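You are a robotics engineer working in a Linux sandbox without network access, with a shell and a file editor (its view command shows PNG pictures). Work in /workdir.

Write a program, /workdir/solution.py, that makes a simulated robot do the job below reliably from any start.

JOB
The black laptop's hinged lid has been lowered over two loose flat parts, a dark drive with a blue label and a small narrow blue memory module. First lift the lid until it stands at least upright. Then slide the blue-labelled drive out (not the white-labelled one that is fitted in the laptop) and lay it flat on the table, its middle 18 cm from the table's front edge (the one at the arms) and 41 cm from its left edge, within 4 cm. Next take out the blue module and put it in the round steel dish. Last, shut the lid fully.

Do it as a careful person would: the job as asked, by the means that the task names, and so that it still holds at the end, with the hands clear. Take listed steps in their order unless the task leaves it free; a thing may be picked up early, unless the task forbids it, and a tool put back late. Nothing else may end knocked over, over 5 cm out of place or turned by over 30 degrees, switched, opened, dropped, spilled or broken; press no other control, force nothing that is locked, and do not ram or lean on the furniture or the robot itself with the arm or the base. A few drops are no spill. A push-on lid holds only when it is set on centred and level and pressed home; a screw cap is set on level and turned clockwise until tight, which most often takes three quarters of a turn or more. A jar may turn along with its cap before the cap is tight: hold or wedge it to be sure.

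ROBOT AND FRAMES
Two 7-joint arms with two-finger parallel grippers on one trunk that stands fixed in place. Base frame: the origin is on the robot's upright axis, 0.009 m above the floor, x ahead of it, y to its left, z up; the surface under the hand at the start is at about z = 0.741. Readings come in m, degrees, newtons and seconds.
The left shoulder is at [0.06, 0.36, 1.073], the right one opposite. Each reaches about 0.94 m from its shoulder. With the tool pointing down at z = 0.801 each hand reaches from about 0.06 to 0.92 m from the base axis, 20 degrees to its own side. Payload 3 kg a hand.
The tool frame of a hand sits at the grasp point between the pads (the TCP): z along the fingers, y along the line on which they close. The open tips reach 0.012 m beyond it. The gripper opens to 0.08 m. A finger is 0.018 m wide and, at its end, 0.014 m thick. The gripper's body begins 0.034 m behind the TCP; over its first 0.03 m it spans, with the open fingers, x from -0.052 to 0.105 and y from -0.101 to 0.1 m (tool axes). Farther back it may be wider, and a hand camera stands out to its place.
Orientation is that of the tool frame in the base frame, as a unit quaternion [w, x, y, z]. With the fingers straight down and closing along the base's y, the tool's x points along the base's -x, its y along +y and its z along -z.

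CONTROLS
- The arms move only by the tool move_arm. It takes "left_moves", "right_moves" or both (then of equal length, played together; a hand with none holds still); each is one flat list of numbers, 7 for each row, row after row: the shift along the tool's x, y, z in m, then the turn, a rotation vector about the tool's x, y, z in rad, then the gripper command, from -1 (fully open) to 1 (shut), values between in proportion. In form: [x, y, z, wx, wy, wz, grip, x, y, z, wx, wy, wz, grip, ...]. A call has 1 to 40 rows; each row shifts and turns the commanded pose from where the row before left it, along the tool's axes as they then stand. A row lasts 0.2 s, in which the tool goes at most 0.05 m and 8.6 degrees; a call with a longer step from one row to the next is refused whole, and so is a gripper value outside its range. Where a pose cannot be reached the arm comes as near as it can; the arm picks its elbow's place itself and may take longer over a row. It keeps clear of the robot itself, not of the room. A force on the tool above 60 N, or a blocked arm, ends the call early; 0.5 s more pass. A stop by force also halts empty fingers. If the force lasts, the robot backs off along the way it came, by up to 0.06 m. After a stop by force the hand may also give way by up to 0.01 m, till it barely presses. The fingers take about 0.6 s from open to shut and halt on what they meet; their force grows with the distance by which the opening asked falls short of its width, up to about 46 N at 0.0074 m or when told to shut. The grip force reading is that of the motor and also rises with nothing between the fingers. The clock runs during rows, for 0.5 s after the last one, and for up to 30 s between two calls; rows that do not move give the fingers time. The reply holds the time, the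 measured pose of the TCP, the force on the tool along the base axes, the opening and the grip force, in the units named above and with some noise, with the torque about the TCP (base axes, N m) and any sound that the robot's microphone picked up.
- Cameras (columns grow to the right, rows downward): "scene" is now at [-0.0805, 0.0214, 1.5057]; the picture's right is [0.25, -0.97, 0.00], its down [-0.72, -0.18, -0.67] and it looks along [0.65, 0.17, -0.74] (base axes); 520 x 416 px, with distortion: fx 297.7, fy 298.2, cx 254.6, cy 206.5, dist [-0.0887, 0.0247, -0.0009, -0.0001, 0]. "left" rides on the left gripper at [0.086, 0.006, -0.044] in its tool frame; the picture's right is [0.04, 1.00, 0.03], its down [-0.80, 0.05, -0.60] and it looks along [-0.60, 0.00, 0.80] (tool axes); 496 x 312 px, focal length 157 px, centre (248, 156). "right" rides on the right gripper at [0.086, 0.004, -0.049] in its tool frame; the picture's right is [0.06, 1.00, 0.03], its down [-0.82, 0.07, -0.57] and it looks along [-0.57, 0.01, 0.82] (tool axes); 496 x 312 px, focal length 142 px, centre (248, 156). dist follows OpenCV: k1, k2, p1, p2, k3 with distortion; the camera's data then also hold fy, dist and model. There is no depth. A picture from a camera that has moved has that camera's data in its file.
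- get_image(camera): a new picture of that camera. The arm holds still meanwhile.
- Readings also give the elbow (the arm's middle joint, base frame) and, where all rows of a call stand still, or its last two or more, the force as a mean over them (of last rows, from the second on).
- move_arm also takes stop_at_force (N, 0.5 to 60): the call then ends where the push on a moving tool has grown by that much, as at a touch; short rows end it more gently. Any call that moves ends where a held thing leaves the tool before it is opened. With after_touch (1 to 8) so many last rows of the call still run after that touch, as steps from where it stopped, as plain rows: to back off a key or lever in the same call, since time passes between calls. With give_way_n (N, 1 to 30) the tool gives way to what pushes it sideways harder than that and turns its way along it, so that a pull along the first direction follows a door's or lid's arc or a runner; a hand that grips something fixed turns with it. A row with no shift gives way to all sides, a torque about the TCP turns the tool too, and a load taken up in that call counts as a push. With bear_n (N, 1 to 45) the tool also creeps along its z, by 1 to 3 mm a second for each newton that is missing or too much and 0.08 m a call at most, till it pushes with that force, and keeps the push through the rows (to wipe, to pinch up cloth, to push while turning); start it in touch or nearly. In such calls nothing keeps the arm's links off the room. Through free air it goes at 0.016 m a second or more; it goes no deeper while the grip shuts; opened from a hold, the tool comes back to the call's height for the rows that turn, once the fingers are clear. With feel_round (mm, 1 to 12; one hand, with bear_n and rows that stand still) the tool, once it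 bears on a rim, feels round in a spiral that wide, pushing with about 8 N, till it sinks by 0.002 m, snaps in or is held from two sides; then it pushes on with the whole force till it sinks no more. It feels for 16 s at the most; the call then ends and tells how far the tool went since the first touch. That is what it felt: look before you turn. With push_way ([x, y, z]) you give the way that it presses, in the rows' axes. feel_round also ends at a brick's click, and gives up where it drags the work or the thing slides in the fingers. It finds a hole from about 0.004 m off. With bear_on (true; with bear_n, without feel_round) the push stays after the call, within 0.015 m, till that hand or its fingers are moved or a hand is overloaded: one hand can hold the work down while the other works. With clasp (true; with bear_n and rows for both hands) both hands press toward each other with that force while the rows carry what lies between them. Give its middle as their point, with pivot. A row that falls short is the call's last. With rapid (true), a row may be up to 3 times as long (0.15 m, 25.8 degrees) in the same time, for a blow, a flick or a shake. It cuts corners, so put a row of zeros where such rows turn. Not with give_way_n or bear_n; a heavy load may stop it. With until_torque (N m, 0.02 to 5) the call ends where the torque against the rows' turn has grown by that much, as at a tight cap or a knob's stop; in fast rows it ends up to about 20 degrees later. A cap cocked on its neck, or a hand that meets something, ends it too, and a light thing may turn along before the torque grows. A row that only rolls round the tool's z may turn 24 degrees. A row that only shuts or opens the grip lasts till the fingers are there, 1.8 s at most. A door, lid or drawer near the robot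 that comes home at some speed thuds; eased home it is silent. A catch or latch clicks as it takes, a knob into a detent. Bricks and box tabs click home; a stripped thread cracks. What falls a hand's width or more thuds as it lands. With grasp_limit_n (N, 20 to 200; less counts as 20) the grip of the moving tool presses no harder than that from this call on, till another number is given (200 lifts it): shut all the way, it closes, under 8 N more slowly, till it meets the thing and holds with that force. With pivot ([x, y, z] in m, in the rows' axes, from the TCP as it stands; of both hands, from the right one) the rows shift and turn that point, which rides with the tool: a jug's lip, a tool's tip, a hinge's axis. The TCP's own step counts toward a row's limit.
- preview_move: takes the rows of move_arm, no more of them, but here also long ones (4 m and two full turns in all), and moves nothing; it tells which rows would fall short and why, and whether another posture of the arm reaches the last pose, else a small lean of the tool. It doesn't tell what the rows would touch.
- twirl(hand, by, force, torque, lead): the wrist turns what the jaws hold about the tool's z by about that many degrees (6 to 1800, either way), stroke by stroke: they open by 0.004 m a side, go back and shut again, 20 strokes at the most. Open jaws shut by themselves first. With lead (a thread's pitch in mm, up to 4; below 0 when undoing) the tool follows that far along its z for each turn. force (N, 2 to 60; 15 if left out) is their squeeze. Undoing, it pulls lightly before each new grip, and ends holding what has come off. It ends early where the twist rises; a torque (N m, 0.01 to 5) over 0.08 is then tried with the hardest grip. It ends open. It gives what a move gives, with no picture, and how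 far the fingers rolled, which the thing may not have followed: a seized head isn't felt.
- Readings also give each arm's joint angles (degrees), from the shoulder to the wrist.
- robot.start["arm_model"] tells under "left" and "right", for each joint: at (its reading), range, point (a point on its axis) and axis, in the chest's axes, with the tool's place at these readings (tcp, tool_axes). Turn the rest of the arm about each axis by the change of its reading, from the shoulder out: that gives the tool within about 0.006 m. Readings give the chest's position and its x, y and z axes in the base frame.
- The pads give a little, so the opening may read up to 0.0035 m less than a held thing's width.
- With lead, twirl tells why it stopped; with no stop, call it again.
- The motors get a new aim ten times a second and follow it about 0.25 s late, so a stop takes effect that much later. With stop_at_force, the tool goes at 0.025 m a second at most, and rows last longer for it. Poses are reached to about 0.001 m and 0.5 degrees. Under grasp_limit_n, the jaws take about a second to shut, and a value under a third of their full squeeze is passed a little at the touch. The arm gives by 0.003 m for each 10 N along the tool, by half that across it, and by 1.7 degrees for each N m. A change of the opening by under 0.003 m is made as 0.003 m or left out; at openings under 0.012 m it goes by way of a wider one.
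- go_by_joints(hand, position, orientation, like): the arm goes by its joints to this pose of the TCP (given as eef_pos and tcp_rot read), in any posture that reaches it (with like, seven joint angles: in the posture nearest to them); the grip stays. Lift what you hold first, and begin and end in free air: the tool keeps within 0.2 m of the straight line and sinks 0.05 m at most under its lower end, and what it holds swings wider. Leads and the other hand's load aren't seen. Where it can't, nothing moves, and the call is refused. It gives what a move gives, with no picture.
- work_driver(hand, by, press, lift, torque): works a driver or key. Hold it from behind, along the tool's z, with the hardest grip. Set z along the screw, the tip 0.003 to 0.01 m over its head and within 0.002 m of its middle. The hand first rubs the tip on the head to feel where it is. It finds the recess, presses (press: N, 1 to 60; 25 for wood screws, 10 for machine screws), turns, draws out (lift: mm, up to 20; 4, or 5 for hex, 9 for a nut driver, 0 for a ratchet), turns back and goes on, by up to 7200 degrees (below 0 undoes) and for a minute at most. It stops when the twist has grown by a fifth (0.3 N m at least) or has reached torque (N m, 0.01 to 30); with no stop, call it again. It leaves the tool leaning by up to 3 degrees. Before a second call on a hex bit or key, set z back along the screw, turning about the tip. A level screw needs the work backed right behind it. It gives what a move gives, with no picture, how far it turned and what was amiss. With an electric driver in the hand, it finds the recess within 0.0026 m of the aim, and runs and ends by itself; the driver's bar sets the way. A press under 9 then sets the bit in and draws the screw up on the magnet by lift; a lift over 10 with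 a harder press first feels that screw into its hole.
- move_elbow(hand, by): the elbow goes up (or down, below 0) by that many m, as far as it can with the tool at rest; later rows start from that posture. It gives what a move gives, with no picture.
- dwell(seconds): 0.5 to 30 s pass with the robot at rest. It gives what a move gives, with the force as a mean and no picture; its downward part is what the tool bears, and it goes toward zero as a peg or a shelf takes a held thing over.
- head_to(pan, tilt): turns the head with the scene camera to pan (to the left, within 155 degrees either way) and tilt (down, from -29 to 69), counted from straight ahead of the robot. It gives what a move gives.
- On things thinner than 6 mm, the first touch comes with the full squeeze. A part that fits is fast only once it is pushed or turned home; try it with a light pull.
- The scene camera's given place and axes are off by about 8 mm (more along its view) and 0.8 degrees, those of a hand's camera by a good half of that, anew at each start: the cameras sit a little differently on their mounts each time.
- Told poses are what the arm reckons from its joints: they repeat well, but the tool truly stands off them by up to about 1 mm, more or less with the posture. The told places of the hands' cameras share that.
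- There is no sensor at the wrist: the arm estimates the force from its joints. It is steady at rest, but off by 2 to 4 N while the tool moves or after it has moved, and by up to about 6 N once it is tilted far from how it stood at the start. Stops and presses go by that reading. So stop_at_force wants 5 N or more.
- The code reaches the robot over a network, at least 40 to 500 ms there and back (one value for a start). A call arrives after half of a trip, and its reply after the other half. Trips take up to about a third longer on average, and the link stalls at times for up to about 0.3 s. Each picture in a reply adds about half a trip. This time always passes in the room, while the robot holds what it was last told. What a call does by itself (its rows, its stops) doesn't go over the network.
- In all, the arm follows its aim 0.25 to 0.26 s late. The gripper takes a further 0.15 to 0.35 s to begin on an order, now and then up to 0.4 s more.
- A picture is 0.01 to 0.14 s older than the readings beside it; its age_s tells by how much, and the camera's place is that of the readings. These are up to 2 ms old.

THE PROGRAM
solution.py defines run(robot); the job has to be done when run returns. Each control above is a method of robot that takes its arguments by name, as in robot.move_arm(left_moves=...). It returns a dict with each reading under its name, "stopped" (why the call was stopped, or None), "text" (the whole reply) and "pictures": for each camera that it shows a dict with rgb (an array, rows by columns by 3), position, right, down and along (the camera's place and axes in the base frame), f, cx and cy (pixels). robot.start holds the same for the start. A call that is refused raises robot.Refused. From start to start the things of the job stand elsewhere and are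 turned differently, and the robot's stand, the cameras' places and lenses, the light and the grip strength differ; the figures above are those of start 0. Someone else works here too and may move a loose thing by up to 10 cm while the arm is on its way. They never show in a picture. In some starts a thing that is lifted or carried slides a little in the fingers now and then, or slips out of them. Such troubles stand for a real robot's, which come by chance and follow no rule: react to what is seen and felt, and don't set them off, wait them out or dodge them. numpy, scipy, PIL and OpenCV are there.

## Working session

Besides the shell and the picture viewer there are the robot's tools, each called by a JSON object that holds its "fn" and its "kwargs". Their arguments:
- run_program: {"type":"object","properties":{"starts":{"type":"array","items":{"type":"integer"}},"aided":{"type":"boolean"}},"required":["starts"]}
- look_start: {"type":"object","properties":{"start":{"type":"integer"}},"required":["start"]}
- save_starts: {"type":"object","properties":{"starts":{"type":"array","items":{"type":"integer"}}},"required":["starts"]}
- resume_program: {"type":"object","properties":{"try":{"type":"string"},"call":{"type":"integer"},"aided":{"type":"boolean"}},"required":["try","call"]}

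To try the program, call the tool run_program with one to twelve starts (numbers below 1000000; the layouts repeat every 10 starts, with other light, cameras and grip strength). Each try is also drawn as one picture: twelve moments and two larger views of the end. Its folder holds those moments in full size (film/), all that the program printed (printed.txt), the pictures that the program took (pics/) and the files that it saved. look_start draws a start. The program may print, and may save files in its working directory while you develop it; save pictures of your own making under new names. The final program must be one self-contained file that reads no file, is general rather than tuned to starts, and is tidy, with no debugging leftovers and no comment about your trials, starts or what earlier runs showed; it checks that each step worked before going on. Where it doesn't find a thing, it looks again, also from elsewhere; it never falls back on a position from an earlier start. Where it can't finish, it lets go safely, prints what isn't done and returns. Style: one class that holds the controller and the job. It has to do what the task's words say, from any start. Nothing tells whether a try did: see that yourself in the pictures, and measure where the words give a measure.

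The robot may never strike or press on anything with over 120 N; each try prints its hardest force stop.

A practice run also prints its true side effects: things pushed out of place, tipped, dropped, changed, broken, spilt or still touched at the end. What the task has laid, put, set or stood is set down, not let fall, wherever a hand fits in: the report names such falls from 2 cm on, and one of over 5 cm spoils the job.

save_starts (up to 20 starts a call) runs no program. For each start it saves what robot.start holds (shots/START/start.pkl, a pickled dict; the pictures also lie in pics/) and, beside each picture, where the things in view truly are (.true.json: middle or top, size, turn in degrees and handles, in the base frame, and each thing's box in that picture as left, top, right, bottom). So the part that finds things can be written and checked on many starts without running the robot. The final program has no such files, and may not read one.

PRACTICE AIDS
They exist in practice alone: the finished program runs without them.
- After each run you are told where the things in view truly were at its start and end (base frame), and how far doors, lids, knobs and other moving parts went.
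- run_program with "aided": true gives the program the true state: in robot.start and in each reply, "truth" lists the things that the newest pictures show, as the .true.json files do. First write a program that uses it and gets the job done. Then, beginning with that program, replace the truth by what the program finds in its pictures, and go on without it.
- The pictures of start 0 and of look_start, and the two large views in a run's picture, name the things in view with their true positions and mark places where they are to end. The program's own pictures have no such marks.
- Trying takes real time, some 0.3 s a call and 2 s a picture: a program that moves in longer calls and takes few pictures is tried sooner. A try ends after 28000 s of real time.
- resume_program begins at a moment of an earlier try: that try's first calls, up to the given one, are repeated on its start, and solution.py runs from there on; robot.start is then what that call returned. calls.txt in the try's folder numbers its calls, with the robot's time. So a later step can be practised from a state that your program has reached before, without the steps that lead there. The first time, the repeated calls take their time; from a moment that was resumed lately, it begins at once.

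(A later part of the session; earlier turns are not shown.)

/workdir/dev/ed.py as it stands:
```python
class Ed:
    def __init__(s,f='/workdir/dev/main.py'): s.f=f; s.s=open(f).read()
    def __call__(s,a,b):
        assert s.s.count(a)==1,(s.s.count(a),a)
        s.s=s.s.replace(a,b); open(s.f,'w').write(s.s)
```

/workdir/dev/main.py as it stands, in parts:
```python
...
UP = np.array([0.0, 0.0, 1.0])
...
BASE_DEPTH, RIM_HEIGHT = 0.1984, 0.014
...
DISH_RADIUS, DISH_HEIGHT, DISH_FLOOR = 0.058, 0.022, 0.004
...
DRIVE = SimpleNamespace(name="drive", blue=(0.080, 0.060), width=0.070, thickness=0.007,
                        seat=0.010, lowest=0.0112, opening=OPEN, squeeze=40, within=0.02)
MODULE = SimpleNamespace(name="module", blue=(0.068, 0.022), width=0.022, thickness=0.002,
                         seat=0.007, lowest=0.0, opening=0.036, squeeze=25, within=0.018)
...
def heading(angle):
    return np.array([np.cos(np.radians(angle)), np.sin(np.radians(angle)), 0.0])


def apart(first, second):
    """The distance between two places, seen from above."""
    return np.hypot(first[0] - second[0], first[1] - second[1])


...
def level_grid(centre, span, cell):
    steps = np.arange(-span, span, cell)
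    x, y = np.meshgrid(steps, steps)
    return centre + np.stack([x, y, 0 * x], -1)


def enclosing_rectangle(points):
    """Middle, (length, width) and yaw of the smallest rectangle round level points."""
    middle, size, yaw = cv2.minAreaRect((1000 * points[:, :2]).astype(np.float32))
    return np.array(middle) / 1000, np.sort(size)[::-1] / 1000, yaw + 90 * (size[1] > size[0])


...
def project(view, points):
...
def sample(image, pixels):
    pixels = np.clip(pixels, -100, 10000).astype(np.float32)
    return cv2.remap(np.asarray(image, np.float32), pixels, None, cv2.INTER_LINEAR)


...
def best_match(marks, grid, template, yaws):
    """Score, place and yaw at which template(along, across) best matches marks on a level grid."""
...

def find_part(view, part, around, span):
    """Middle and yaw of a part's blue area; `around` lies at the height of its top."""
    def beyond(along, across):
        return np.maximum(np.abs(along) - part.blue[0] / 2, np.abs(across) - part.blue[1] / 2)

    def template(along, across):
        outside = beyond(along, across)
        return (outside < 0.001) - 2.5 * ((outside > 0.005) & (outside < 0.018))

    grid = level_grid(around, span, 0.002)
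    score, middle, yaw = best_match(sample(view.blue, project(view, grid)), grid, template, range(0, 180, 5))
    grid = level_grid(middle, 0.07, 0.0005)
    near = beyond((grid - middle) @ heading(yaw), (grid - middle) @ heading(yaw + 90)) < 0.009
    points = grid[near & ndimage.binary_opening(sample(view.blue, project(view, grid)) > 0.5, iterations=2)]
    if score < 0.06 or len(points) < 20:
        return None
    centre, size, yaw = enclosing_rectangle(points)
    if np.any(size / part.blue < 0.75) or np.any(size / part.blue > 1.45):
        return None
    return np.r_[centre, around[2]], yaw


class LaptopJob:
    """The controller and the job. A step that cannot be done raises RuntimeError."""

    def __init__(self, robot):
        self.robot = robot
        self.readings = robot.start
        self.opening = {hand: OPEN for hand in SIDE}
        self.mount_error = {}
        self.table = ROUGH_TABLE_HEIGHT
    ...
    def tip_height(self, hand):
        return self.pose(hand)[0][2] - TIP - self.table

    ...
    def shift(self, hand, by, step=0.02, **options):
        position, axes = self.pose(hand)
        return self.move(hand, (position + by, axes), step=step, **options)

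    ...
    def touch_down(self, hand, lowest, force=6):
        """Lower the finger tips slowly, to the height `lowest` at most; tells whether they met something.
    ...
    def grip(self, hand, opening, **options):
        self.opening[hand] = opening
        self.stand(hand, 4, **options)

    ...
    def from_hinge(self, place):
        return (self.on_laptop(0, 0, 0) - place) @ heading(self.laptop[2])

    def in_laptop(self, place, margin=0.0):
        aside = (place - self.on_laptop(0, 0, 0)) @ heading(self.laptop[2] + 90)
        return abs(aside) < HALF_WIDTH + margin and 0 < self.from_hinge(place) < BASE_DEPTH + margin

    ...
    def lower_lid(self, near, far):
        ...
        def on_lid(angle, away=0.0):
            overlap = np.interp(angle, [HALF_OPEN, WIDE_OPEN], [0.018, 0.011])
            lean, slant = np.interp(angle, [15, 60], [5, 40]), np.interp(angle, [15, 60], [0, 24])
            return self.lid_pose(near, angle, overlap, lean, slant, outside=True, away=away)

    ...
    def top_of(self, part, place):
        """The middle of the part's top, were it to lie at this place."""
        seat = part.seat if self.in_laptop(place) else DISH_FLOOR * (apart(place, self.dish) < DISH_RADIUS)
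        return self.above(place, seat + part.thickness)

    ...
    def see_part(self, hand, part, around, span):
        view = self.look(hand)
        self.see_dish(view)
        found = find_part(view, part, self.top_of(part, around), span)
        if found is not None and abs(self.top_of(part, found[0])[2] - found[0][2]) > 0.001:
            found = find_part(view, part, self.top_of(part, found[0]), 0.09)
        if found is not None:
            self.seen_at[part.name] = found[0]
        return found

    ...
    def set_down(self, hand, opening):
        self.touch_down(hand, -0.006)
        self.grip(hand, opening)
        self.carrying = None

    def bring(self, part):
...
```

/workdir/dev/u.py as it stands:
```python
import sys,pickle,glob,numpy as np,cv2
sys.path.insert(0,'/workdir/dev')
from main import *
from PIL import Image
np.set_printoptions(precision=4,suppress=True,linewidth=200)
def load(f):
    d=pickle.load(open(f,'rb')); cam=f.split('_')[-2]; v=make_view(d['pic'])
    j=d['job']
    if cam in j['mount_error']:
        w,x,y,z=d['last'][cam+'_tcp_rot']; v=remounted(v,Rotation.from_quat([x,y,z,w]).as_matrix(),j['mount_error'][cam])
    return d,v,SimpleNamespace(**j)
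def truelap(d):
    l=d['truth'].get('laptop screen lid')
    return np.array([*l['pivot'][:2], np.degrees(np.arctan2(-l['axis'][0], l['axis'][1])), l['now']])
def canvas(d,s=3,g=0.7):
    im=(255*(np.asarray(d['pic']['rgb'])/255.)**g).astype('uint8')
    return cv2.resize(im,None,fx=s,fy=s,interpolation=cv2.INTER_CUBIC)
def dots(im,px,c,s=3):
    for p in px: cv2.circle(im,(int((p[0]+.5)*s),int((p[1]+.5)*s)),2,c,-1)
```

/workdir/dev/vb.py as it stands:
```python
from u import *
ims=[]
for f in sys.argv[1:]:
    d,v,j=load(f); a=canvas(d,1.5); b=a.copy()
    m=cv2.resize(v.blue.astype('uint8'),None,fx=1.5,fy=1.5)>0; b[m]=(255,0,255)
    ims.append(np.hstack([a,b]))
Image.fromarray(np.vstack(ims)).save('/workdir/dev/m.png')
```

```bash
cd /workdir && python - <<'E'
import sys; sys.path.insert(0,'dev')
from ed import Ed
e=Ed()
a=e.s.index('def find_part(')
b=e.s.index('class LaptopJob')
e(e.s[a:b],'''def find_part(view, part, around, span, others):
    """Middle and yaw of a part's blue area, away from the `others`; `around` lies at the height of its top."""
    def beyond(along, across):
        return np.maximum(0.5 * (np.abs(along) - part.blue[0] / 2), np.abs(across) - part.blue[1] / 2)

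    def template(along, across):
        outside = beyond(along, across)
        return (outside < 0.001) - 2.5 * ((outside > 0.005) & (outside < 0.018))

    grid = level_grid(around, span, 0.002)
    blue = sample(view.blue, project(view, grid))
    for other in others:
        blue[np.linalg.norm(grid - other, axis=2) < 0.06] = 0
    for _ in range(4):
        score, middle, yaw = best_match(blue, grid, template, range(0, 180, 5))
        patch = level_grid(middle, 0.07, 0.0005)
        near = beyond((patch - middle) @ heading(yaw), (patch - middle) @ heading(yaw + 90)) < 0.009
        points = patch[near & ndimage.binary_opening(sample(view.blue, project(view, patch)) > 0.5, iterations=2)]
        if score < 0.06 or len(points) < 20:
            break
        centre, size, yaw = enclosing_rectangle(points)
        if np.all(size / part.blue > 0.75) and np.all(size / part.blue < 1.45):
            return np.r_[centre, around[2]], yaw
        blue[np.linalg.norm(grid - middle, axis=2) < 0.045] = 0
    return None


''')
e('''        found = find_part(view, part, self.top_of(part, around), span)
''','''        others = [place for name, place in self.seen_at.items() if name != part.name]
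        found = find_part(view, part, self.top_of(part, around), span, others)
''')
e("self.top_of(part, found[0]), 0.09)","self.top_of(part, found[0]), 0.09, others)")
e('''        seat = part.seat if self.in_laptop(place) else DISH_FLOOR * (apart(place, self.dish) < DISH_RADIUS)
''','''        seat = DISH_FLOOR if apart(place, self.dish) < DISH_RADIUS else 0.0
        if self.in_laptop(place, 0.03):
            seat = np.interp(self.from_hinge(place) - BASE_DEPTH, [-0.03, 0, 0.03], [part.seat, RIM_HEIGHT, 0])
''')
e('''        self.touch_down(hand, -0.006)
        self.grip(hand, opening)
''','''        self.touch_down(hand, -0.006)
        self.shift(hand, 0.001 * UP)                # so that the opening fingers do not drag the dish
        self.grip(hand, opening)
''')
e("lean, slant = np.interp(angle, [15, 60], [5, 40]), np.interp(angle, [15, 60], [0, 24])","lean, slant = np.interp(angle, [30, 100], [5, 40]), np.interp(angle, [15, 60], [0, 24])")
E
cat > dev/tp.py <<'E'
from u import *
import re,main
for r in sys.argv[1:]:
    o=[]
    for l in open(r+'/log.txt'):
        m=re.match(r'see p(\d+) (\w+)',l)
        if not m: continue
        f=glob.glob(f'{r}/p{int(m[1]):02d}_*')[0]; d,v,j=load(f)
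        J=LaptopJob.__new__(LaptopJob); vars(J).update(vars(j)); J.look=lambda h:v
        part=DRIVE if m[2]=='drive' else MODULE
        t=d['truth'].get({'drive': 'solid state drive', 'module': 'blue memory module'}[m[2]])
        h=f.split('_')[-2]
        g=J.see_part(h,part,np.array(d['last'][h+'_eef_pos']),0.22)
        o.append(f'{m[2][0]}{m[1]}:'+('None' if g is None else '%.0f'%(1e3*apart(g[0],t['centre'])) if t else 'ok'))
    print(r,*o)
E
python dev/tp.py runs/012_*; grep -c blocked runs/012_*/log.txt; grep -B3 -m1 '^lower_lid' runs/012_*/log.txt | cut -c1-150
```

```text
runs/012_start10 d9:1 d10:1 d12:0 m13:3 m14:1 m15:4 m16:3 m17:2 m19:1 m20:None m21:None m22:None m23:None m24:None m25:None m26:None m27:3
runs/012_start12 d9:3 d10:1 d12:2 m13:4 m14:0 m16:5
runs/012_start19 d9:2 d10:1 d12:1 m13:2 m14:2 m16:3
runs/012_start7 d9:3 d10:1 d12:2 m13:2 m14:1 m15:3 m16:2 m17:3 m19:3
runs/012_start10/log.txt:6
runs/012_start12/log.txt:0
runs/012_start19/log.txt:0
runs/012_start7/log.txt:0
runs/012_start10/log.txt- t293.2 l p[0.5963 0.1539 0.7736] tip20.9 F[-1.9, 1.0, 2.4] w0.08 stop_at_force TOUCH 
runs/012_start10/log.txt- t295.4 l p[0.5964 0.154  0.7736] tip20.9 F[-1.0, 1.7, 2.0] w0.08 stop_at_force TOUCH 
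runs/012_start10/log.txt- t297.0 l p[0.5973 0.1552 0.8528] tip100.1 F[-0.2, 0.3, -1.4] w0.08  
runs/012_start10/log.txt:lower_lid left True tip100.1 [-0.2, 0.3, -1.4] 0.08
--
runs/012_start12/log.txt- t243.7 l p[0.6621 0.0546 0.7809] tip19.2 F[-0.7, -1.3, 3.3] w0.0796 stop_at_force TOUCH 
runs/012_start12/log.txt- t246.0 l p[0.6623 0.0544 0.7808] tip19.1 F[-1.2, -1.9, 1.8] w0.0796 stop_at_force TOUCH 
runs/012_start12/log.txt- t247.4 l p[0.6631 0.0555 0.8599] tip98.2 F[-1.1, -2.0, -0.5] w0.0796  
runs/012_start12/log.txt:lower_lid left True tip98.2 [-1.1, -2.0, -0.5] 0.0796
--
runs/012_start19/log.txt- t225.8 l p[0.673  0.0012 0.7739] tip18.9 F[0.5, 1.7, 0.8] w0.08 stop_at_force TOUCH 
runs/012_start19/log.txt- t227.8 l p[0.6742 0.0009 0.7736] tip18.6 F[-0.4, 1.2, 0.6] w0.08 stop_at_force TOUCH 
runs/012_start19/log.txt- t229.8 l p[0.6738 0.0002 0.8548] tip99.8 F[-0.1, 0.9, -1.4] w0.08  
runs/012_start19/log.txt:lower_lid left True tip99.8 [-0.1, 0.9, -1.4] 0.08
--
runs/012_start7/log.txt- t295.6 l p[0.6644 0.1233 0.7796] tip18.3 F[-1.7, -2.1, 3.9] w0.0801 stop_at_force TOUCH 
runs/012_start7/log.txt- t298.0 l p[0.6657 0.1232 0.7792] tip17.9 F[-1.9, -1.1, 2.8] w0.0798 stop_at_force TOUCH 
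runs/012_start7/log.txt- t300.4 l p[0.6659 0.123  0.8593] tip98.0 F[-0.3, 0.9, 1.9] w0.0801  
runs/012_start7/log.txt:lower_lid left True tip98.0 [-0.3, 0.9, 1.9] 0.0801
```

```bash
cd /workdir && python - <<'E'
import sys; sys.path.insert(0,'dev')
from ed import Ed
e=Ed()
e("self.tip_height(near) < shut_height + 0.0015","self.tip_height(near) < shut_height")
E
cat > dev/sm.py <<'E'
import sys,re
for r in sys.argv[1:]:
    o=[]
    for l in open(r+'/log.txt'):
        w=l.split()
        if l.startswith('inspect'):
            m=re.search(r'\[(.*?)\] err (\[(.*?)\])?',l); e=[float(x) for x in m[3].split()] if m[3] else [0]*4
            o.append(f"I{w[2][0]}{float(m[1].split()[3]):.0f}"+(f"(e{e} {w[1]})" if max(abs(e[0]),abs(e[1]))>6 or abs(e[2])>1.6 or abs(e[3])>2 else '')+(f"(sh{w[-1]} {w[1]})" if float(w[-1])<.68 else ''))
        elif l.startswith('confirm'):
            m=re.search(r'err (\[(.*?)\])?',l); e=[float(x) for x in m[2].split()] if m[2] else [0]*4
            if w[2]!='True' or float(w[-1])<.4 or max(abs(e[0]),abs(e[1]))>3.5: o.append(f'C{w[2]}({w[1]} {e} {w[-1]})')
        elif l.startswith('press_on'): o.append('pin'+w[3][3:]+('' if w[2]=='True' else 'FAIL'))
        elif l.startswith('swing'):
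            F=eval(re.search(r'\[.*\]',l)[0]); o.append('sw%.0fN'%sum(f*f for f in F)**.5+('' if w[2]=='True' else 'FAIL'))
        elif l.startswith('see') and w[3]=='None': o.append(f'no-{w[2][0]}({w[1]})')
        elif l.startswith('lean') and w[2]!='0': o.append('lean'+w[2])
        elif l.startswith('pick'): o.append(f'pk{w[1][0]}{w[3][3:]}'+('' if w[2]=='True' else f'FAIL(w{w[-1]})'))
        elif l.startswith('carry'): o.append('ok' if w[2]=='True' else 'SLIP')
        elif l.startswith('lower_lid'): o.append('shut' if w[2]=='True' else 'NOTSHUT')
        elif l.startswith(' t') and 'stopped' in l and ('left the tool' not in l or 'stop_at' in l): o.append('!'+w[0]+l[l.index('):')+2:][:22])
    print(r.split('start')[1]+':',*o)
E
cat dev/main.py dev/hook.py > solution.py; python -c "import solution"
```

```text
(no output)
```

{"fn": "run_program", "kwargs": {"starts": [20,21,23,24,25,26,28,29], "aided": true}}

```text
start 20: the program ran to its end; ended at 251 s after 131 calls; force stops 0; side effects: none; picture: runs/013_start20/film.png
truly, at the start (base frame, m): laptop screen lid middle [0.736, 0.162, 0.787], turned to 15.0 degrees (shut 0.0, open 130.0); solid state drive middle [0.745, 0.078, 0.755], turned 166.0 degrees; table front strip top [0.43, -0.286, 0.741], turned -83.0 degrees; steel screw dish middle [0.31, 0.231, 0.752], turned -64.0 degrees; clear purple screwdriver middle [0.658, 0.37, 0.746], turned 61.0 degrees; tweezer leaf middle [0.63, -0.122, 0.746], turned to -0.0 degrees (shut 0.0, open 3.0); steel tweezers middle [0.633, -0.117, 0.742], turned 52.0 degrees; left laptop speaker middle [0.633, 0.168, 0.748], turned -58.0 degrees; green socket board middle [0.694, 0.295, 0.75], turned -58.0 degrees; yellow-capped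 precision screwdriver middle [0.709, -0.161, 0.746], turned 30.0 degrees; memory module middle [0.677, 0.172, 0.748], turned -58.0 degrees; right laptop speaker middle [0.69, 0.063, 0.748], turned -58.0 degrees; slim pink screwdriver middle [0.732, -0.105, 0.745], turned -164.0 degrees; long black and orange screwdriver middle [0.806, -0.038, 0.749], turned 9.0 degrees; thick black screwdriver middle [0.804, -0.055, 0.751], turned 13.0 degrees
truly, at the end (base frame, m): laptop screen lid middle [0.732, 0.156, 0.762], turned to -0.0 degrees (shut 0.0, open 130.0); solid state drive middle [0.45, 0.021, 0.744], turned 167.0 degrees; table front strip top [0.43, -0.286, 0.741], turned -83.0 degrees; blue memory module middle [0.307, 0.23, 0.746], turned -160.0 degrees; steel screw dish middle [0.311, 0.232, 0.752], turned -64.0 degrees; clear purple screwdriver middle [0.658, 0.37, 0.746], turned 61.0 degrees; old laptop keyboard middle [0.675, -0.446, 0.744], turned -29.0 degrees; laptop top case middle [0.677, -0.439, 0.745], turned -29.0 degrees
truly, parts that move: laptop screen lid turns from 0 (shut) to 130 (open) degrees: 15 at the start, -0 to 104 on the way, -0 at the end; tweezer leaf turns from 0 (shut) to 3 (open) degrees: -0 at the start, -0 to -0 on the way, -0 at the end; keyboard ribbon fold turns from 0 (shut) to 80 (open) degrees: -1.6 at the start, -1.6 to -1.6 on the way, -1.6 at the end; silver foil tape turns from 0 (shut) to 150 (open) degrees: -0 at the start, -0 to -0 on the way, -0 at the end; keyboard ribbon root turns from 0 (shut) to 80 (open) degrees: -1.8 at the start, -1.8 to -1.8 on the way, -1.8 at the end
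Done: the drive lies on the table, the module is in the dish and the lid is shut.

start 21: the program ran to its end; ended at 289 s after 147 calls; force stops 0; side effects: none; picture: runs/013_start21/film.png
truly, at the start (base frame, m): laptop screen lid middle [0.732, 0.069, 0.794], turned to 15.0 degrees (shut 0.0, open 130.0); solid state drive middle [0.727, -0.006, 0.763], turned -36.0 degrees; table front strip top [0.428, -0.358, 0.749], turned -85.0 degrees; steel screw dish middle [0.326, 0.219, 0.76], turned -105.0 degrees; clear purple screwdriver middle [0.606, 0.228, 0.754], turned 16.0 degrees; tweezer leaf middle [0.664, -0.202, 0.754], turned to -0.0 degrees (shut 0.0, open 3.0); steel tweezers middle [0.667, -0.198, 0.749], turned 52.0 degrees; right laptop speaker middle [0.672, -0.022, 0.755], turned -67.0 degrees; green socket board middle [0.711, 0.206, 0.758], turned -67.0 degrees; yellow-capped precision screwdriver middle [0.743, -0.227, 0.754], turned 12.0 degrees; long black and orange screwdriver middle [0.812, -0.121, 0.757], turned 7.0 degrees; thick black screwdriver middle [0.81, -0.139, 0.758], turned 11.0 degrees; left laptop speaker middle [0.632, 0.091, 0.755], turned -67.0 degrees; slim pink screwdriver middle [0.774, -0.175, 0.752], turned -170.0 degrees; memory module middle [0.675, 0.088, 0.756], turned -67.0 degrees
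truly, at the end (base frame, m): laptop screen lid middle [0.84, 0.115, 0.861], turned to 101.8 degrees (shut 0.0, open 130.0); solid state drive middle [0.459, -0.056, 0.752], turned -36.0 degrees; table front strip top [0.428, -0.358, 0.749], turned -85.0 degrees; blue memory module middle [0.386, 0.17, 0.75], turned 41.0 degrees; steel screw dish middle [0.322, 0.232, 0.76], turned -108.0 degrees; clear purple screwdriver middle [0.606, 0.228, 0.754], turned 16.0 degrees; old laptop keyboard middle [0.664, -0.522, 0.752], turned -62.0 degrees; laptop top case middle [0.669, -0.518, 0.753], turned -62.0 degrees; keyboard ribbon fold middle [0.729, -0.473, 0.765], turned to -1.6 degrees (shut 0.0, open 80.0)
truly, parts that move: laptop screen lid turns from 0 (shut) to 130 (open) degrees: 15 at the start, 14.4 to 101.8 on the way, 101.8 at the end; tweezer leaf turns from 0 (shut) to 3 (open) degrees: -0 at the start, -0 to -0 on the way, -0 at the end; keyboard ribbon fold turns from 0 (shut) to 80 (open) degrees: -1.6 at the start, -1.6 to -1.6 on the way, -1.6 at the end; silver foil tape turns from 0 (shut) to 150 (open) degrees: -0 at the start, -0 to -0 on the way, -0 at the end
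Stopped: the module was not found. Not done: put the module in the dish; shut the lid; check that both parts still lie in their places; draw the hands back.

start 23: the program ran to its end; ended at 255 s after 135 calls; force stops 0; side effects: none; picture: runs/013_start23/film.png
truly, at the start (base frame, m): laptop screen lid middle [0.778, 0.003, 0.794], turned to 15.0 degrees (shut 0.0, open 130.0); solid state drive middle [0.714, -0.069, 0.762], turned 38.0 degrees; table front strip top [0.4, -0.374, 0.748], turned -93.0 degrees; steel screw dish middle [0.456, 0.103, 0.759], turned -63.0 degrees; tweezer leaf middle [0.626, -0.222, 0.753], turned to -0.0 degrees (shut 0.0, open 3.0); steel tweezers middle [0.626, -0.217, 0.749], turned 88.0 degrees; yellow-capped precision screwdriver middle [0.72, -0.291, 0.753], turned 27.0 degrees; long black and orange screwdriver middle [0.813, -0.192, 0.756], turned -1.0 degrees; thick black screwdriver middle [0.807, -0.209, 0.758], turned 3.0 degrees; slim pink screwdriver middle [0.767, -0.24, 0.752], turned -178.0 degrees; right laptop speaker middle [0.674, -0.029, 0.755], turned -106.0 degrees; clear purple screwdriver middle [0.68, 0.202, 0.753], turned 19.0 degrees
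truly, at the end (base frame, m): laptop screen lid middle [0.767, 0.005, 0.769], turned to -0.0 degrees (shut 0.0, open 130.0); solid state drive middle [0.475, -0.074, 0.751], turned 37.0 degrees; table front strip top [0.4, -0.374, 0.748], turned -93.0 degrees; blue memory module middle [0.454, 0.103, 0.753], turned 155.0 degrees; steel screw dish middle [0.456, 0.103, 0.759], turned -63.0 degrees; old laptop keyboard middle [0.609, -0.575, 0.751], turned -147.0 degrees; tweezer leaf middle [0.626, -0.222, 0.753], turned to -0.0 degrees (shut 0.0, open 3.0); steel tweezers middle [0.626, -0.217, 0.749], turned 88.0 degrees; laptop top case middle [0.613, -0.581, 0.752], turned -147.0 degrees; silver foil tape middle [0.609, -0.614, 0.754], turned to -0.0 degrees (shut 0.0, open 150.0); clear purple screwdriver middle [0.68, 0.202, 0.753], turned 19.0 degrees; yellow-capped precision screwdriver middle [0.72, -0.291, 0.753], turned 27.0 degrees
truly, parts that move: laptop screen lid turns from 0 (shut) to 130 (open) degrees: 15 at the start, -0 to 103.5 on the way, -0 at the end; tweezer leaf turns from 0 (shut) to 3 (open) degrees: -0 at the start, -0 to -0 on the way, -0 at the end; silver foil tape turns from 0 (shut) to 150 (open) degrees: -0 at the start, -0 to -0 on the way, -0 at the end
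Done: the drive lies on the table, the module is in the dish and the lid is shut.

start 24: the program ran to its end; ended at 332 s after 163 calls; force stops 1, the hardest at 60 N; side effects: none; picture: runs/013_start24/film.png
truly, at the start (base frame, m): laptop screen lid middle [0.739, -0.012, 0.794], turned to 15.0 degrees (shut 0.0, open 130.0); solid state drive middle [0.715, -0.097, 0.762], turned 65.0 degrees; table front strip top [0.396, -0.412, 0.748], turned -91.0 degrees; steel screw dish middle [0.459, 0.146, 0.76], turned -21.0 degrees; tweezer leaf middle [0.646, -0.28, 0.753], turned to -0.0 degrees (shut 0.0, open 3.0); steel tweezers middle [0.649, -0.276, 0.749], turned 46.0 degrees; clear purple screwdriver middle [0.656, 0.215, 0.754], turned 12.0 degrees; yellow-capped precision screwdriver middle [0.699, -0.328, 0.754], turned 37.0 degrees; right laptop speaker middle [0.661, -0.087, 0.755], turned -80.0 degrees; green socket board middle [0.748, 0.128, 0.758], turned -80.0 degrees; long black and orange screwdriver middle [0.801, -0.214, 0.756], turned 2.0 degrees; thick black screwdriver middle [0.796, -0.231, 0.758], turned 5.0 degrees; hard drive middle [0.729, -0.1, 0.755], turned -80.0 degrees; slim pink screwdriver middle [0.779, -0.263, 0.752], turned -177.0 degrees; left laptop speaker middle [0.646, 0.032, 0.755], turned -80.0 degrees; memory module middle [0.688, 0.02, 0.756], turned -80.0 degrees
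truly, at the end (base frame, m): laptop screen lid middle [0.733, -0.01, 0.769], turned to -0.0 degrees (shut 0.0, open 130.0); solid state drive middle [0.451, -0.115, 0.752], turned 65.0 degrees; table front strip top [0.396, -0.412, 0.748], turned -91.0 degrees; blue memory module middle [0.458, 0.146, 0.754], turned -175.0 degrees; steel screw dish middle [0.46, 0.146, 0.76], turned -21.0 degrees; tweezer leaf middle [0.646, -0.28, 0.753], turned to -0.0 degrees (shut 0.0, open 3.0); steel tweezers middle [0.649, -0.276, 0.749], turned 46.0 degrees; old laptop keyboard middle [0.615, -0.597, 0.752], turned -81.0 degrees; clear purple screwdriver middle [0.656, 0.215, 0.754], turned 12.0 degrees; yellow-capped precision screwdriver middle [0.699, -0.328, 0.754], turned 37.0 degrees; laptop top case middle [0.622, -0.595, 0.753], turned -81.0 degrees
truly, parts that move: laptop screen lid turns from 0 (shut) to 130 (open) degrees: 15 at the start, -0 to 102.6 on the way, -0 at the end; tweezer leaf turns from 0 (shut) to 3 (open) degrees: -0 at the start, -0 to -0 on the way, -0 at the end; keyboard ribbon fold turns from 0 (shut) to 80 (open) degrees: -1.6 at the start, -1.6 to -1.6 on the way, -1.6 at the end; silver foil tape turns from 0 (shut) to 150 (open) degrees: -0 at the start, -0 to -0 on the way, -0 at the end; keyboard ribbon end turns from 0 (shut) to 80 (open) degrees: -0 at the start, -0 to -0 on the way, -0 at the end
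Done: the drive lies on the table, the module is in the dish and the lid is shut.

start 25: the program ran to its end; ended at 266 s after 132 calls; force stops 1, the hardest at 60 N; side effects: none; picture: runs/013_start25/film.png
truly, at the start (base frame, m): laptop screen lid middle [0.757, 0.078, 0.797], turned to 15.0 degrees (shut 0.0, open 130.0); solid state drive middle [0.746, -0.006, 0.766], turned -105.0 degrees; table front strip top [0.395, -0.325, 0.752], turned -90.0 degrees; steel screw dish middle [0.435, 0.113, 0.763], turned 167.0 degrees; tweezer leaf middle [0.645, -0.176, 0.757], turned to -0.0 degrees (shut 0.0, open 3.0); steel tweezers middle [0.649, -0.172, 0.752], turned 47.0 degrees; right laptop speaker middle [0.695, -0.012, 0.758], turned -68.0 degrees; yellow-capped precision screwdriver middle [0.724, -0.23, 0.757], turned 35.0 degrees; clear purple screwdriver middle [0.661, 0.292, 0.757], turned -19.0 degrees; long black and orange screwdriver middle [0.799, -0.124, 0.76], turned 2.0 degrees; thick black screwdriver middle [0.795, -0.141, 0.761], turned 6.0 degrees
truly, at the end (base frame, m): laptop screen lid middle [0.755, 0.076, 0.772], turned to -0.0 degrees (shut 0.0, open 130.0); solid state drive middle [0.453, -0.026, 0.755], turned -105.0 degrees; table front strip top [0.395, -0.325, 0.752], turned -90.0 degrees; blue memory module middle [0.435, 0.112, 0.757], turned 17.0 degrees; steel screw dish middle [0.435, 0.113, 0.763], turned 167.0 degrees; old laptop keyboard middle [0.604, -0.522, 0.755], turned -81.0 degrees; clear purple screwdriver middle [0.661, 0.292, 0.757], turned -19.0 degrees; laptop top case middle [0.61, -0.52, 0.756], turned -81.0 degrees; keyboard ribbon fold middle [0.682, -0.498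, 0.768], turned to -1.6 degrees (shut 0.0, open 80.0); keyboard ribbon end middle [0.696, -0.493, 0.773], turned to -0.0 degrees (shut 0.0, open 80.0)
truly, parts that move: laptop screen lid turns from 0 (shut) to 130 (open) degrees: 15 at the start, -0 to 103.9 on the way, -0 at the end; tweezer leaf turns from 0 (shut) to 3 (open) degrees: -0 at the start, -0 to -0 on the way, -0 at the end; silver foil tape turns from 0 (shut) to 150 (open) degrees: -0 at the start, -0 to -0 on the way, -0 at the end; keyboard ribbon fold turns from 0 (shut) to 80 (open) degrees: -1.6 at the start, -1.6 to -1.6 on the way, -1.6 at the end; keyboard ribbon end turns from 0 (shut) to 80 (open) degrees: -0 at the start, -0 to -0 on the way, -0 at the end
Done: the drive lies on the table, the module is in the dish and the lid is shut.

start 26: the program ran to its end; ended at 257 s after 135 calls; force stops 0; side effects: none; picture: runs/013_start26/film.png
truly, at the start (base frame, m): laptop screen lid middle [0.778, 0.026, 0.801], turned to 15.0 degrees (shut 0.0, open 130.0); solid state drive middle [0.773, -0.072, 0.769], turned 144.0 degrees; table front strip top [0.444, -0.39, 0.756], turned -87.0 degrees; steel screw dish middle [0.402, 0.092, 0.767], turned 103.0 degrees; clear purple screwdriver middle [0.63, 0.199, 0.761], turned 34.0 degrees
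truly, at the end (base frame, m): laptop screen lid middle [0.776, 0.024, 0.776], turned to -0.0 degrees (shut 0.0, open 130.0); solid state drive middle [0.489, -0.087, 0.759], turned 144.0 degrees; table front strip top [0.444, -0.39, 0.756], turned -87.0 degrees; blue memory module middle [0.402, 0.091, 0.761], turned 18.0 degrees; steel screw dish middle [0.402, 0.092, 0.767], turned 103.0 degrees; clear purple screwdriver middle [0.63, 0.199, 0.761], turned 34.0 degrees; old laptop keyboard middle [0.682, -0.565, 0.759], turned -122.0 degrees
truly, parts that move: laptop screen lid turns from 0 (shut) to 130 (open) degrees: 15 at the start, -0 to 104 on the way, -0 at the end; tweezer leaf turns from 0 (shut) to 3 (open) degrees: -0 at the start, -0 to -0 on the way, -0 at the end
Done: the drive lies on the table, the module is in the dish and the lid is shut.

start 28: the program ran to its end; ended at 309 s after 135 calls; force stops 0; side effects: none; picture: runs/013_start28/film.png
truly, at the start (base frame, m): laptop screen lid middle [0.772, 0.025, 0.792], turned to 15.0 degrees (shut 0.0, open 130.0); solid state drive middle [0.728, -0.052, 0.76], turned -77.0 degrees; table front strip top [0.444, -0.38, 0.746], turned -88.0 degrees; steel screw dish middle [0.466, 0.23, 0.758], turned 151.0 degrees; tweezer leaf middle [0.676, -0.224, 0.751], turned to -0.0 degrees (shut 0.0, open 3.0); steel tweezers middle [0.68, -0.22, 0.747], turned 46.0 degrees; right laptop speaker middle [0.682, -0.036, 0.753], turned -89.0 degrees; clear purple screwdriver middle [0.658, 0.225, 0.751], turned 6.0 degrees
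truly, at the end (base frame, m): laptop screen lid middle [0.769, 0.026, 0.767], turned to -0.0 degrees (shut 0.0, open 130.0); solid state drive middle [0.493, -0.077, 0.75], turned -77.0 degrees; table front strip top [0.444, -0.38, 0.746], turned -88.0 degrees; blue memory module middle [0.464, 0.231, 0.752], turned 165.0 degrees; steel screw dish middle [0.467, 0.23, 0.758], turned 151.0 degrees; old laptop keyboard middle [0.652, -0.553, 0.749], turned -115.0 degrees; clear purple screwdriver middle [0.658, 0.225, 0.751], turned 6.0 degrees; laptop top case middle [0.659, -0.555, 0.751], turned -115.0 degrees; tweezer leaf middle [0.676, -0.224, 0.751], turned to -0.0 degrees (shut 0.0, open 3.0); silver foil tape middle [0.673, -0.586, 0.753], turned to -0.0 degrees (shut 0.0, open 150.0)
truly, parts that move: laptop screen lid turns from 0 (shut) to 130 (open) degrees: 15 at the start, -0 to 103.8 on the way, -0 at the end; tweezer leaf turns from 0 (shut) to 3 (open) degrees: -0 at the start, -0 to -0 on the way, -0 at the end; silver foil tape turns from 0 (shut) to 150 (open) degrees: -0 at the start, -0 to -0 on the way, -0 at the end
Done: the drive lies on the table, the module is in the dish and the lid is shut.

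start 29: the program ran to its end; ended at 283 s after 146 calls; force stops 1, the hardest at 60 N; side effects: none; picture: runs/013_start29/film.png
truly, at the start (base frame, m): laptop screen lid middle [0.799, -0.05, 0.788], turned to 15.0 degrees (shut 0.0, open 130.0); solid state drive middle [0.774, -0.126, 0.757], turned -129.0 degrees; table front strip top [0.403, -0.416, 0.743], turned -97.0 degrees; steel screw dish middle [0.502, 0.139, 0.754], turned 114.0 degrees; clear purple screwdriver middle [0.67, 0.14, 0.748], turned 37.0 degrees
truly, at the end (base frame, m): laptop screen lid middle [0.794, -0.05, 0.763], turned to -0.0 degrees (shut 0.0, open 130.0); solid state drive middle [0.494, -0.123, 0.746], turned -129.0 degrees; table front strip top [0.403, -0.416, 0.743], turned -97.0 degrees; blue memory module middle [0.5, 0.138, 0.748], turned -176.0 degrees; steel screw dish middle [0.502, 0.139, 0.754], turned 114.0 degrees; tweezer leaf middle [0.665, -0.311, 0.748], turned to -0.0 degrees (shut 0.0, open 3.0); keyboard ribbon end middle [0.667, -0.552, 0.764], turned to -0.0 degrees (shut 0.0, open 80.0); keyboard ribbon fold middle [0.656, -0.563, 0.759], turned to -1.6 degrees (shut 0.0, open 80.0); old laptop keyboard middle [0.599, -0.621, 0.746], turned -53.0 degrees; laptop top case middle [0.604, -0.616, 0.747], turned -53.0 degrees; silver foil tape middle [0.637, -0.618, 0.749], turned to -0.0 degrees (shut 0.0, open 150.0)
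truly, parts that move: laptop screen lid turns from 0 (shut) to 130 (open) degrees: 15 at the start, -0 to 103.6 on the way, -0 at the end; tweezer leaf turns from 0 (shut) to 3 (open) degrees: -0 at the start, -0 to -0 on the way, -0 at the end; keyboard ribbon fold turns from 0 (shut) to 80 (open) degrees: -1.6 at the start, -1.6 to -1.6 on the way, -1.6 at the end; silver foil tape turns from 0 (shut) to 150 (open) degrees: -0 at the start, -0 to -0 on the way, -0 at the end; keyboard ribbon end turns from 0 (shut) to 80 (open) degrees: -0 at the start, -0 to -0 on the way, -0 at the end
Done: the drive lies on the table, the module is in the dish and the lid is shut.
```

```bash
cd /workdir && python dev/sm.py runs/013_*; for s in 24 25 29; do grep -B5 -A2 -m1 'stopped in row.*force' runs/013_start$s/log.txt | cut -c1-170; echo; done; grep -A40 'see.*module' runs/013_start21/log.txt | sed -n '10,50p' | cut -c1-150
```

```text
20: Il14 pin11.4 sw3N Il66 pin13.7 sw5N Il103 pkl11.3 ok pkl8.5 ok Il103 pin13.6 sw4N shut Il-1
21: Il15 pin11.7 sw16N Il64 pin14.0 sw10N Il101 pkr11.1 ok pkl8.0 SLIP pkl11.0FAIL(w0.036) no-m(p17) no-m(p18) no-m(p19) no-m(p20) no-m(p21) no-m(p22) pkl9.7FAIL(w0.036) no-m(p25) no-m(p26) no-m(p27) no-m(p28) no-m(p29) no-m(p30) no-m(p31)
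23: Ir15 pin11.7 sw10N Ir65 pin13.8 sw9N Ir102 pkr10.9 ok lean5 pkl8.9 ok Ir103 pin13.9 sw12N shut Ir-0
24: Il14 pin10.8 sw14N Il64 pin13.8 sw11N Il101 pkr11.5 ok pkl7.3 ok no-m(p16) no-m(p17) no-m(p18) no-m(p19) no-m(p20) no-m(p21) Il101 pin13.9 sw15N !t264.7 the force on the tool shut Il-2 no-m(p27) no-m(p28) no-m(p29) no-m(p30) no-m(p31)
25: Il15 pin11.7 sw6N Il65 pin14.0 sw5N !t111.0 the force on the tool Il103 pkr10.4 ok pkl7.8 ok Il103 pin13.9 sw3N shut Il0
26: Il16 pin12.1 sw5N Il66 pin13.3 sw4N Il104 pkr12.1 ok pkl7.7 ok Il104 pin13.6 sw5N shut Il0
28: Il15 pin11.5 sw6N Il66 pin13.7 sw5N Il103 pkr10.8 ok pkl7.9 ok Il103 CTrue(p18 [-1.6, 1.3, 0.1, -0.2] 0.35) pin13.5 sw5N shut Il0
29: Il15 pin11.8 sw3N Il66 pin14.0 sw10N Il103 pkr10.5 ok lean10 pkl9.9 SLIP pkl8.8 ok Il103 pin13.9 sw8N !t245.0 the force on the tool shut Il-1
 t257.4 l p[0.8577 0.086  0.9207] tip159.7 F[0.5, 2.7, 2.0] w0.08  
 t259.5 l p[0.8077 0.0783 0.9407] tip179.7 F[14.7, 0.6, 6.3] w0.08  
 t261.6 l p[0.7548 0.069  0.9416] tip180.6 F[11.5, 2.6, 8.9] w0.08  
 t263.7 l p[0.7062 0.0603 0.9302] tip169.2 F[9.8, 2.4, 11.6] w0.08  
swing_lid left True tip169.2 [9.8, 2.4, 11.6] 0.08
 t264.7 r p[ 0.6475 -0.083   0.7753] tip14.3 F[-2.1, -2.1, 0.5] w0.0798 stopped in row 2 (right hand): the force on the tool passed its limit at 60 N (the readings are fr
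 t266.0 r p[ 0.6508 -0.083   0.787 ] tip26.0 F[-0.7, -0.9, -1.6] w0.0798  
 t267.1 r p[ 0.621  -0.088   0.7911] tip30.1 F[-2.0, -0.5, -1.0] w0.0798  

 t103.7 l p[0.8167 0.1816 0.9866] tip222.4 F[-1.0, -2.7, -4.8] w0.0801  
 t105.7 l p[0.8656 0.2007 0.9806] tip216.4 F[-0.4, -2.8, -4.6] w0.0801  
swing_lid left True tip216.4 [-0.4, -2.8, -4.6] 0.0801
 t107.5 l p[0.815  0.2023 0.9937] tip229.5 F[3.4, -0.9, -4.9] w0.0801  
 t110.1 l p[0.575  0.2924 1.0234] tip259.2 F[1.8, -0.6, -1.8] w0.0801  
 t111.0 r p[ 0.6821 -0.0143  0.7788] tip14.6 F[0.2, 0.8, -1.0] w0.0801 stopped in row 2 (right hand): the force on the tool passed its limit at 60 N (the readings are fro
 t112.2 r p[ 0.685  -0.0139  0.7899] tip25.7 F[1.1, 0.1, -0.1] w0.0801  
 t113.2 r p[ 0.6572 -0.0247  0.795 ] tip30.8 F[1.2, 0.7, -1.2] w0.0801  

 t237.9 l p[0.9254 0.0458 0.916 ] tip160.9 F[-3.3, 1.0, -0.4] w0.0801  
 t239.9 l p[0.8709 0.0368 0.9292] tip174.1 F[6.9, -2.4, -2.0] w0.0801  
 t242.0 l p[0.816  0.0278 0.9314] tip176.3 F[7.9, -1.9, 3.2] w0.0801  
 t244.0 l p[0.7655 0.0193 0.9204] tip165.3 F[4.3, -3.4, 6.1] w0.0801  
swing_lid left True tip165.3 [4.3, -3.4, 6.1] 0.0801
 t245.0 r p[ 0.7085 -0.1217  0.7696] tip14.5 F[-1.2, -0.2, 0.9] w0.0798 stopped in row 2 (right hand): the force on the tool passed its limit at 60 N (the readings are fr
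 t246.2 r p[ 0.7114 -0.1211  0.781 ] tip25.9 F[-2.1, 0.0, -0.2] w0.0798  
 t247.3 r p[ 0.6816 -0.1265  0.7859] tip30.8 F[-1.8, 1.0, 0.0] w0.0798  

pick left True tip8.0 [0.6, -2.2, -0.1] 0.0211
 t203.9 l p[0.3573 0.2016 0.7954] tip34.1 F[1.2, -2.3, 0.7] w0.0 stopped in row 31 (left hand): the held thing left the tool; the commanded pose is no
carry left False tip34.1 [1.2, -2.3, 0.7] 0.0
 t205.2 l p[0.3572 0.2025 0.8314] tip70.1 F[1.7, -0.5, -0.9] w0.0  
 t206.8 l p[0.3566 0.2007 0.8296] tip68.3 F[-0.6, -1.1, 2.9] w0.0796  
see p15 module (array([0.3851, 0.171 , 0.7513]), 40.8) [[0.386, 0.17, 0.75], 41.0, 0] dish [0.3282 0.2184]
 t209.4 l p[0.3857 0.1706 0.8593] tip98.0 F[-1.5, -2.4, 1.3] w0.0364  
lean_to_reach left 0 tip98.0 [-1.5, -2.4, 1.3] 0.0364
 t211.0 l p[0.3848 0.1721 0.806 ] tip44.7 F[-0.4, 0.0, 1.0] w0.0364  
see p16 module (array([0.3842, 0.1692, 0.7513]), 40.4) [[0.386, 0.17, 0.75], 41.0, 0] dish [0.3262 0.2164]
 t213.1 l p[0.3843 0.1684 0.787 ] tip25.7 F[0.0, -1.5, 2.1] w0.0364  
 t217.5 l p[0.3847 0.1692 0.7696] tip8.3 F[1.7, 0.3, 3.2] w0.0364 stop_at_force TOUCH 
 t219.0 l p[0.3847 0.1692 0.7696] tip8.3 F[2.0, -0.1, 3.4] w0.0367 stop_at_force TOUCH 
 t221.3 l p[0.3848 0.1688 0.7714] tip10.1 F[0.4, -0.7, 7.1] w0.0 grasp_limit_n  
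 t224.4 l p[0.3842 0.1686 0.7723] tip11.0 F[1.0, 0.4, 2.4] w0.036  
pick left False tip11.0 [1.0, 0.4, 2.4] 0.036
 t225.8 l p[0.3843 0.1687 0.8285] tip67.2 F[0.4, -0.4, 0.3] w0.036  
 t227.7 l p[0.3842 0.1689 0.8295] tip68.2 F[0.0, -1.2, 2.2] w0.0799  
see p17 module None [[0.386, 0.17, 0.75], 41.0, 0] dish [0.3222 0.2244]
 t230.8 l p[0.6433 0.031  0.8703] tip109.0 F[1.1, 0.5, 2.6] w0.0799  
see p18 module None [[0.386, 0.17, 0.75], 41.0, 0] dish [0.3222 0.2244]
 t232.9 l p[0.6156 0.0946 0.8688] tip107.5 F[0.5, -1.4, 1.6] w0.0799  
see p19 module None [[0.386, 0.17, 0.75], 41.0, 0] dish [0.3222 0.2244]
 t235.5 l p[ 0.6716 -0.0345  0.8686] tip107.3 F[-0.4, -2.2, 0.0] w0.0799  
see p20 module None [[0.386, 0.17, 0.75], 41.0, 0] dish [0.3222 0.2244]
 t237.8 l p[0.634  0.0248 0.8302] tip68.9 F[0.0, -1.7, 2.0] w0.0799  
see p21 module None [[0.386, 0.17, 0.75], 41.0, 0] dish [0.3222 0.2244]
 t240.0 l p[ 0.5504 -0.0091  0.8987] tip137.4 F[1.0, 0.5, 0.0] w0.0799  
see p22 module None [[0.386, 0.17, 0.75], 41.0, 0] dish [0.3222 0.2244]
 t243.4 l p[0.3265 0.2161 0.9003] tip139.0 F[1.2, 0.9, 1.5] w0.0799  
see p23 module (array([0.3857, 0.1706, 0.7513]), 39.8) [[0.386, 0.17, 0.75], 41.0, 0] dish [0.3242 0.2244]
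 t246.0 l p[0.3859 0.1704 0.8592] tip97.9 F[0.3, -0.3, 0.1] w0.0364  
lean_to_reach left 0 tip97.9 [0.3, -0.3, 0.1] 0.0364
 t247.6 l p[0.3855 0.1708 0.806 ] tip44.7 F[0.9, 0.1, 2.0] w0.0364  
see p24 module (array([0.383 , 0.1707, 0.7513]), 45.0) [[0.386, 0.17, 0.75], 41.0, 0] dish [0.3242 0.2224]
 t249.4 l p[0.3829 0.1703 0.7873] tip26.0 F[0.8, -0.4, 1.5] w0.0364  
 t254.2 l p[0.3833 0.1706 0.7675] tip6.2 F[-0.2, -1.7, 4.9] w0.0364 stop_at_force TOUCH 
 t255.9 l p[0.3835 0.1708 0.7671] tip5.8 F[0.5, -2.3, 6.6] w0.0364 stop_at_force TOUCH 
 t257.9 l p[0.3841 0.1709 0.7691] tip7.8 F[-1.4, 0.2, 11.4] w0.0 grasp_limit_n  
 t261.4 l p[0.3844 0.1708 0.771 ] tip9.7 F[-0.5, -0.1, 0.3] w0.036  
pick left False tip9.7 [-0.5, -0.1, 0.3] 0.036
```

```bash
cd /workdir && python dev/vb.py runs/013_start21/p17_* runs/013_start24/p16_*; python - <<'E'
import sys; sys.path.insert(0,'/workdir/dev')
from u import *
import re
# colour of the module's blue border and of the drive label in all pictures
for r in sorted(glob.glob('runs/01[23]_*')):
    o=[]
    for l in open(r+'/log.txt'):
        m=re.match(r'see p(\d+) module',l)
        if not m: continue
        d,v,j=load(glob.glob(f'{r}/p{int(m[1]):02d}_*')[0]); t=d['truth'].get('blue memory module')
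        c=np.array(t['centre'])+[0,0,.001]
        if np.linalg.norm(c-v.place)>.28: continue
        pts=np.array([[c+a*heading(t['yaw'])+b*heading(t['yaw']+90) for a in(-.031,-.029,.029,.031) for b in np.linspace(-.007,.007,5)]])
        px=project(v,pts); R,G,B=[sample(x,px).ravel() for x in (v.r,v.g,v.b)]
        k=np.argsort((B-R)/(B+R+30))[-8:]
        R,G,B=R[k].mean(),G[k].mean(),B[k].mean()
        o.append('%s:%d %.2f %.2f|'%(m[1],B,(B-G)/(B+G+30),(B-R)/(B+R+30)))
    print(r[-7:],*o)
E
```

```text
start10 13:88 0.23 0.37| 14:74 0.23 0.38| 15:72 0.19 0.29| 16:103 0.20 0.31| 17:77 0.23 0.40| 19:83 0.20 0.29| 20:0 0.00 0.00| 27:98 0.16 0.25|
start12 13:83 0.16 0.30| 14:113 0.19 0.35| 16:99 0.18 0.31|
start19 13:87 0.16 0.29| 14:64 0.22 0.40| 16:76 0.20 0.33|
_start7 13:66 0.21 0.37| 14:82 0.21 0.36| 15:72 0.17 0.26| 16:106 0.16 0.26| 17:82 0.18 0.30| 19:76 0.18 0.27|
start20 13:97 0.20 0.35| 14:79 0.21 0.37| 16:73 0.20 0.33| 21:56 0.19 0.31|
start21 13:77 0.19 0.35| 14:107 0.18 0.31| 15:89 0.15 0.23| 16:70 0.14 0.20| 17:75 0.12 0.18| 19:0 0.00 0.00| 21:0 0.00 0.00| 23:84 0.16 0.24| 24:69 0.15 0.24| 25:79 0.13 0.18| 27:0 0.00 0.00| 29:0 0.00 0.00| 31:95 0.16 0.25|
start23 13:97 0.19 0.34| 14:80 0.20 0.38| 16:97 0.18 0.33| 21:83 0.18 0.32|
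start24 13:56 0.17 0.32| 14:76 0.18 0.35| 16:69 0.16 0.31| 17:87 0.11 0.19| 18:120 0.09 0.16| 20:0 0.00 0.00| 22:83 0.15 0.29| 27:67 0.17 0.31| 28:91 0.11 0.20| 29:129 0.10 0.18| 31:0 0.00 0.00|
start25 13:62 0.19 0.32| 14:101 0.19 0.32| 16:79 0.19 0.29| 21:76 0.19 0.28|
start26 13:77 0.22 0.36| 14:97 0.18 0.30| 16:77 0.19 0.27| 21:68 0.19 0.27|
start28 13:80 0.20 0.35| 14:85 0.23 0.42| 16:102 0.20 0.34| 21:85 0.19 0.31|
start29 13:73 0.16 0.30| 14:79 0.20 0.38| 15:80 0.20 0.37| 16:106 0.20 0.38| 18:72 0.19 0.31| 23:92 0.18 0.31|
```

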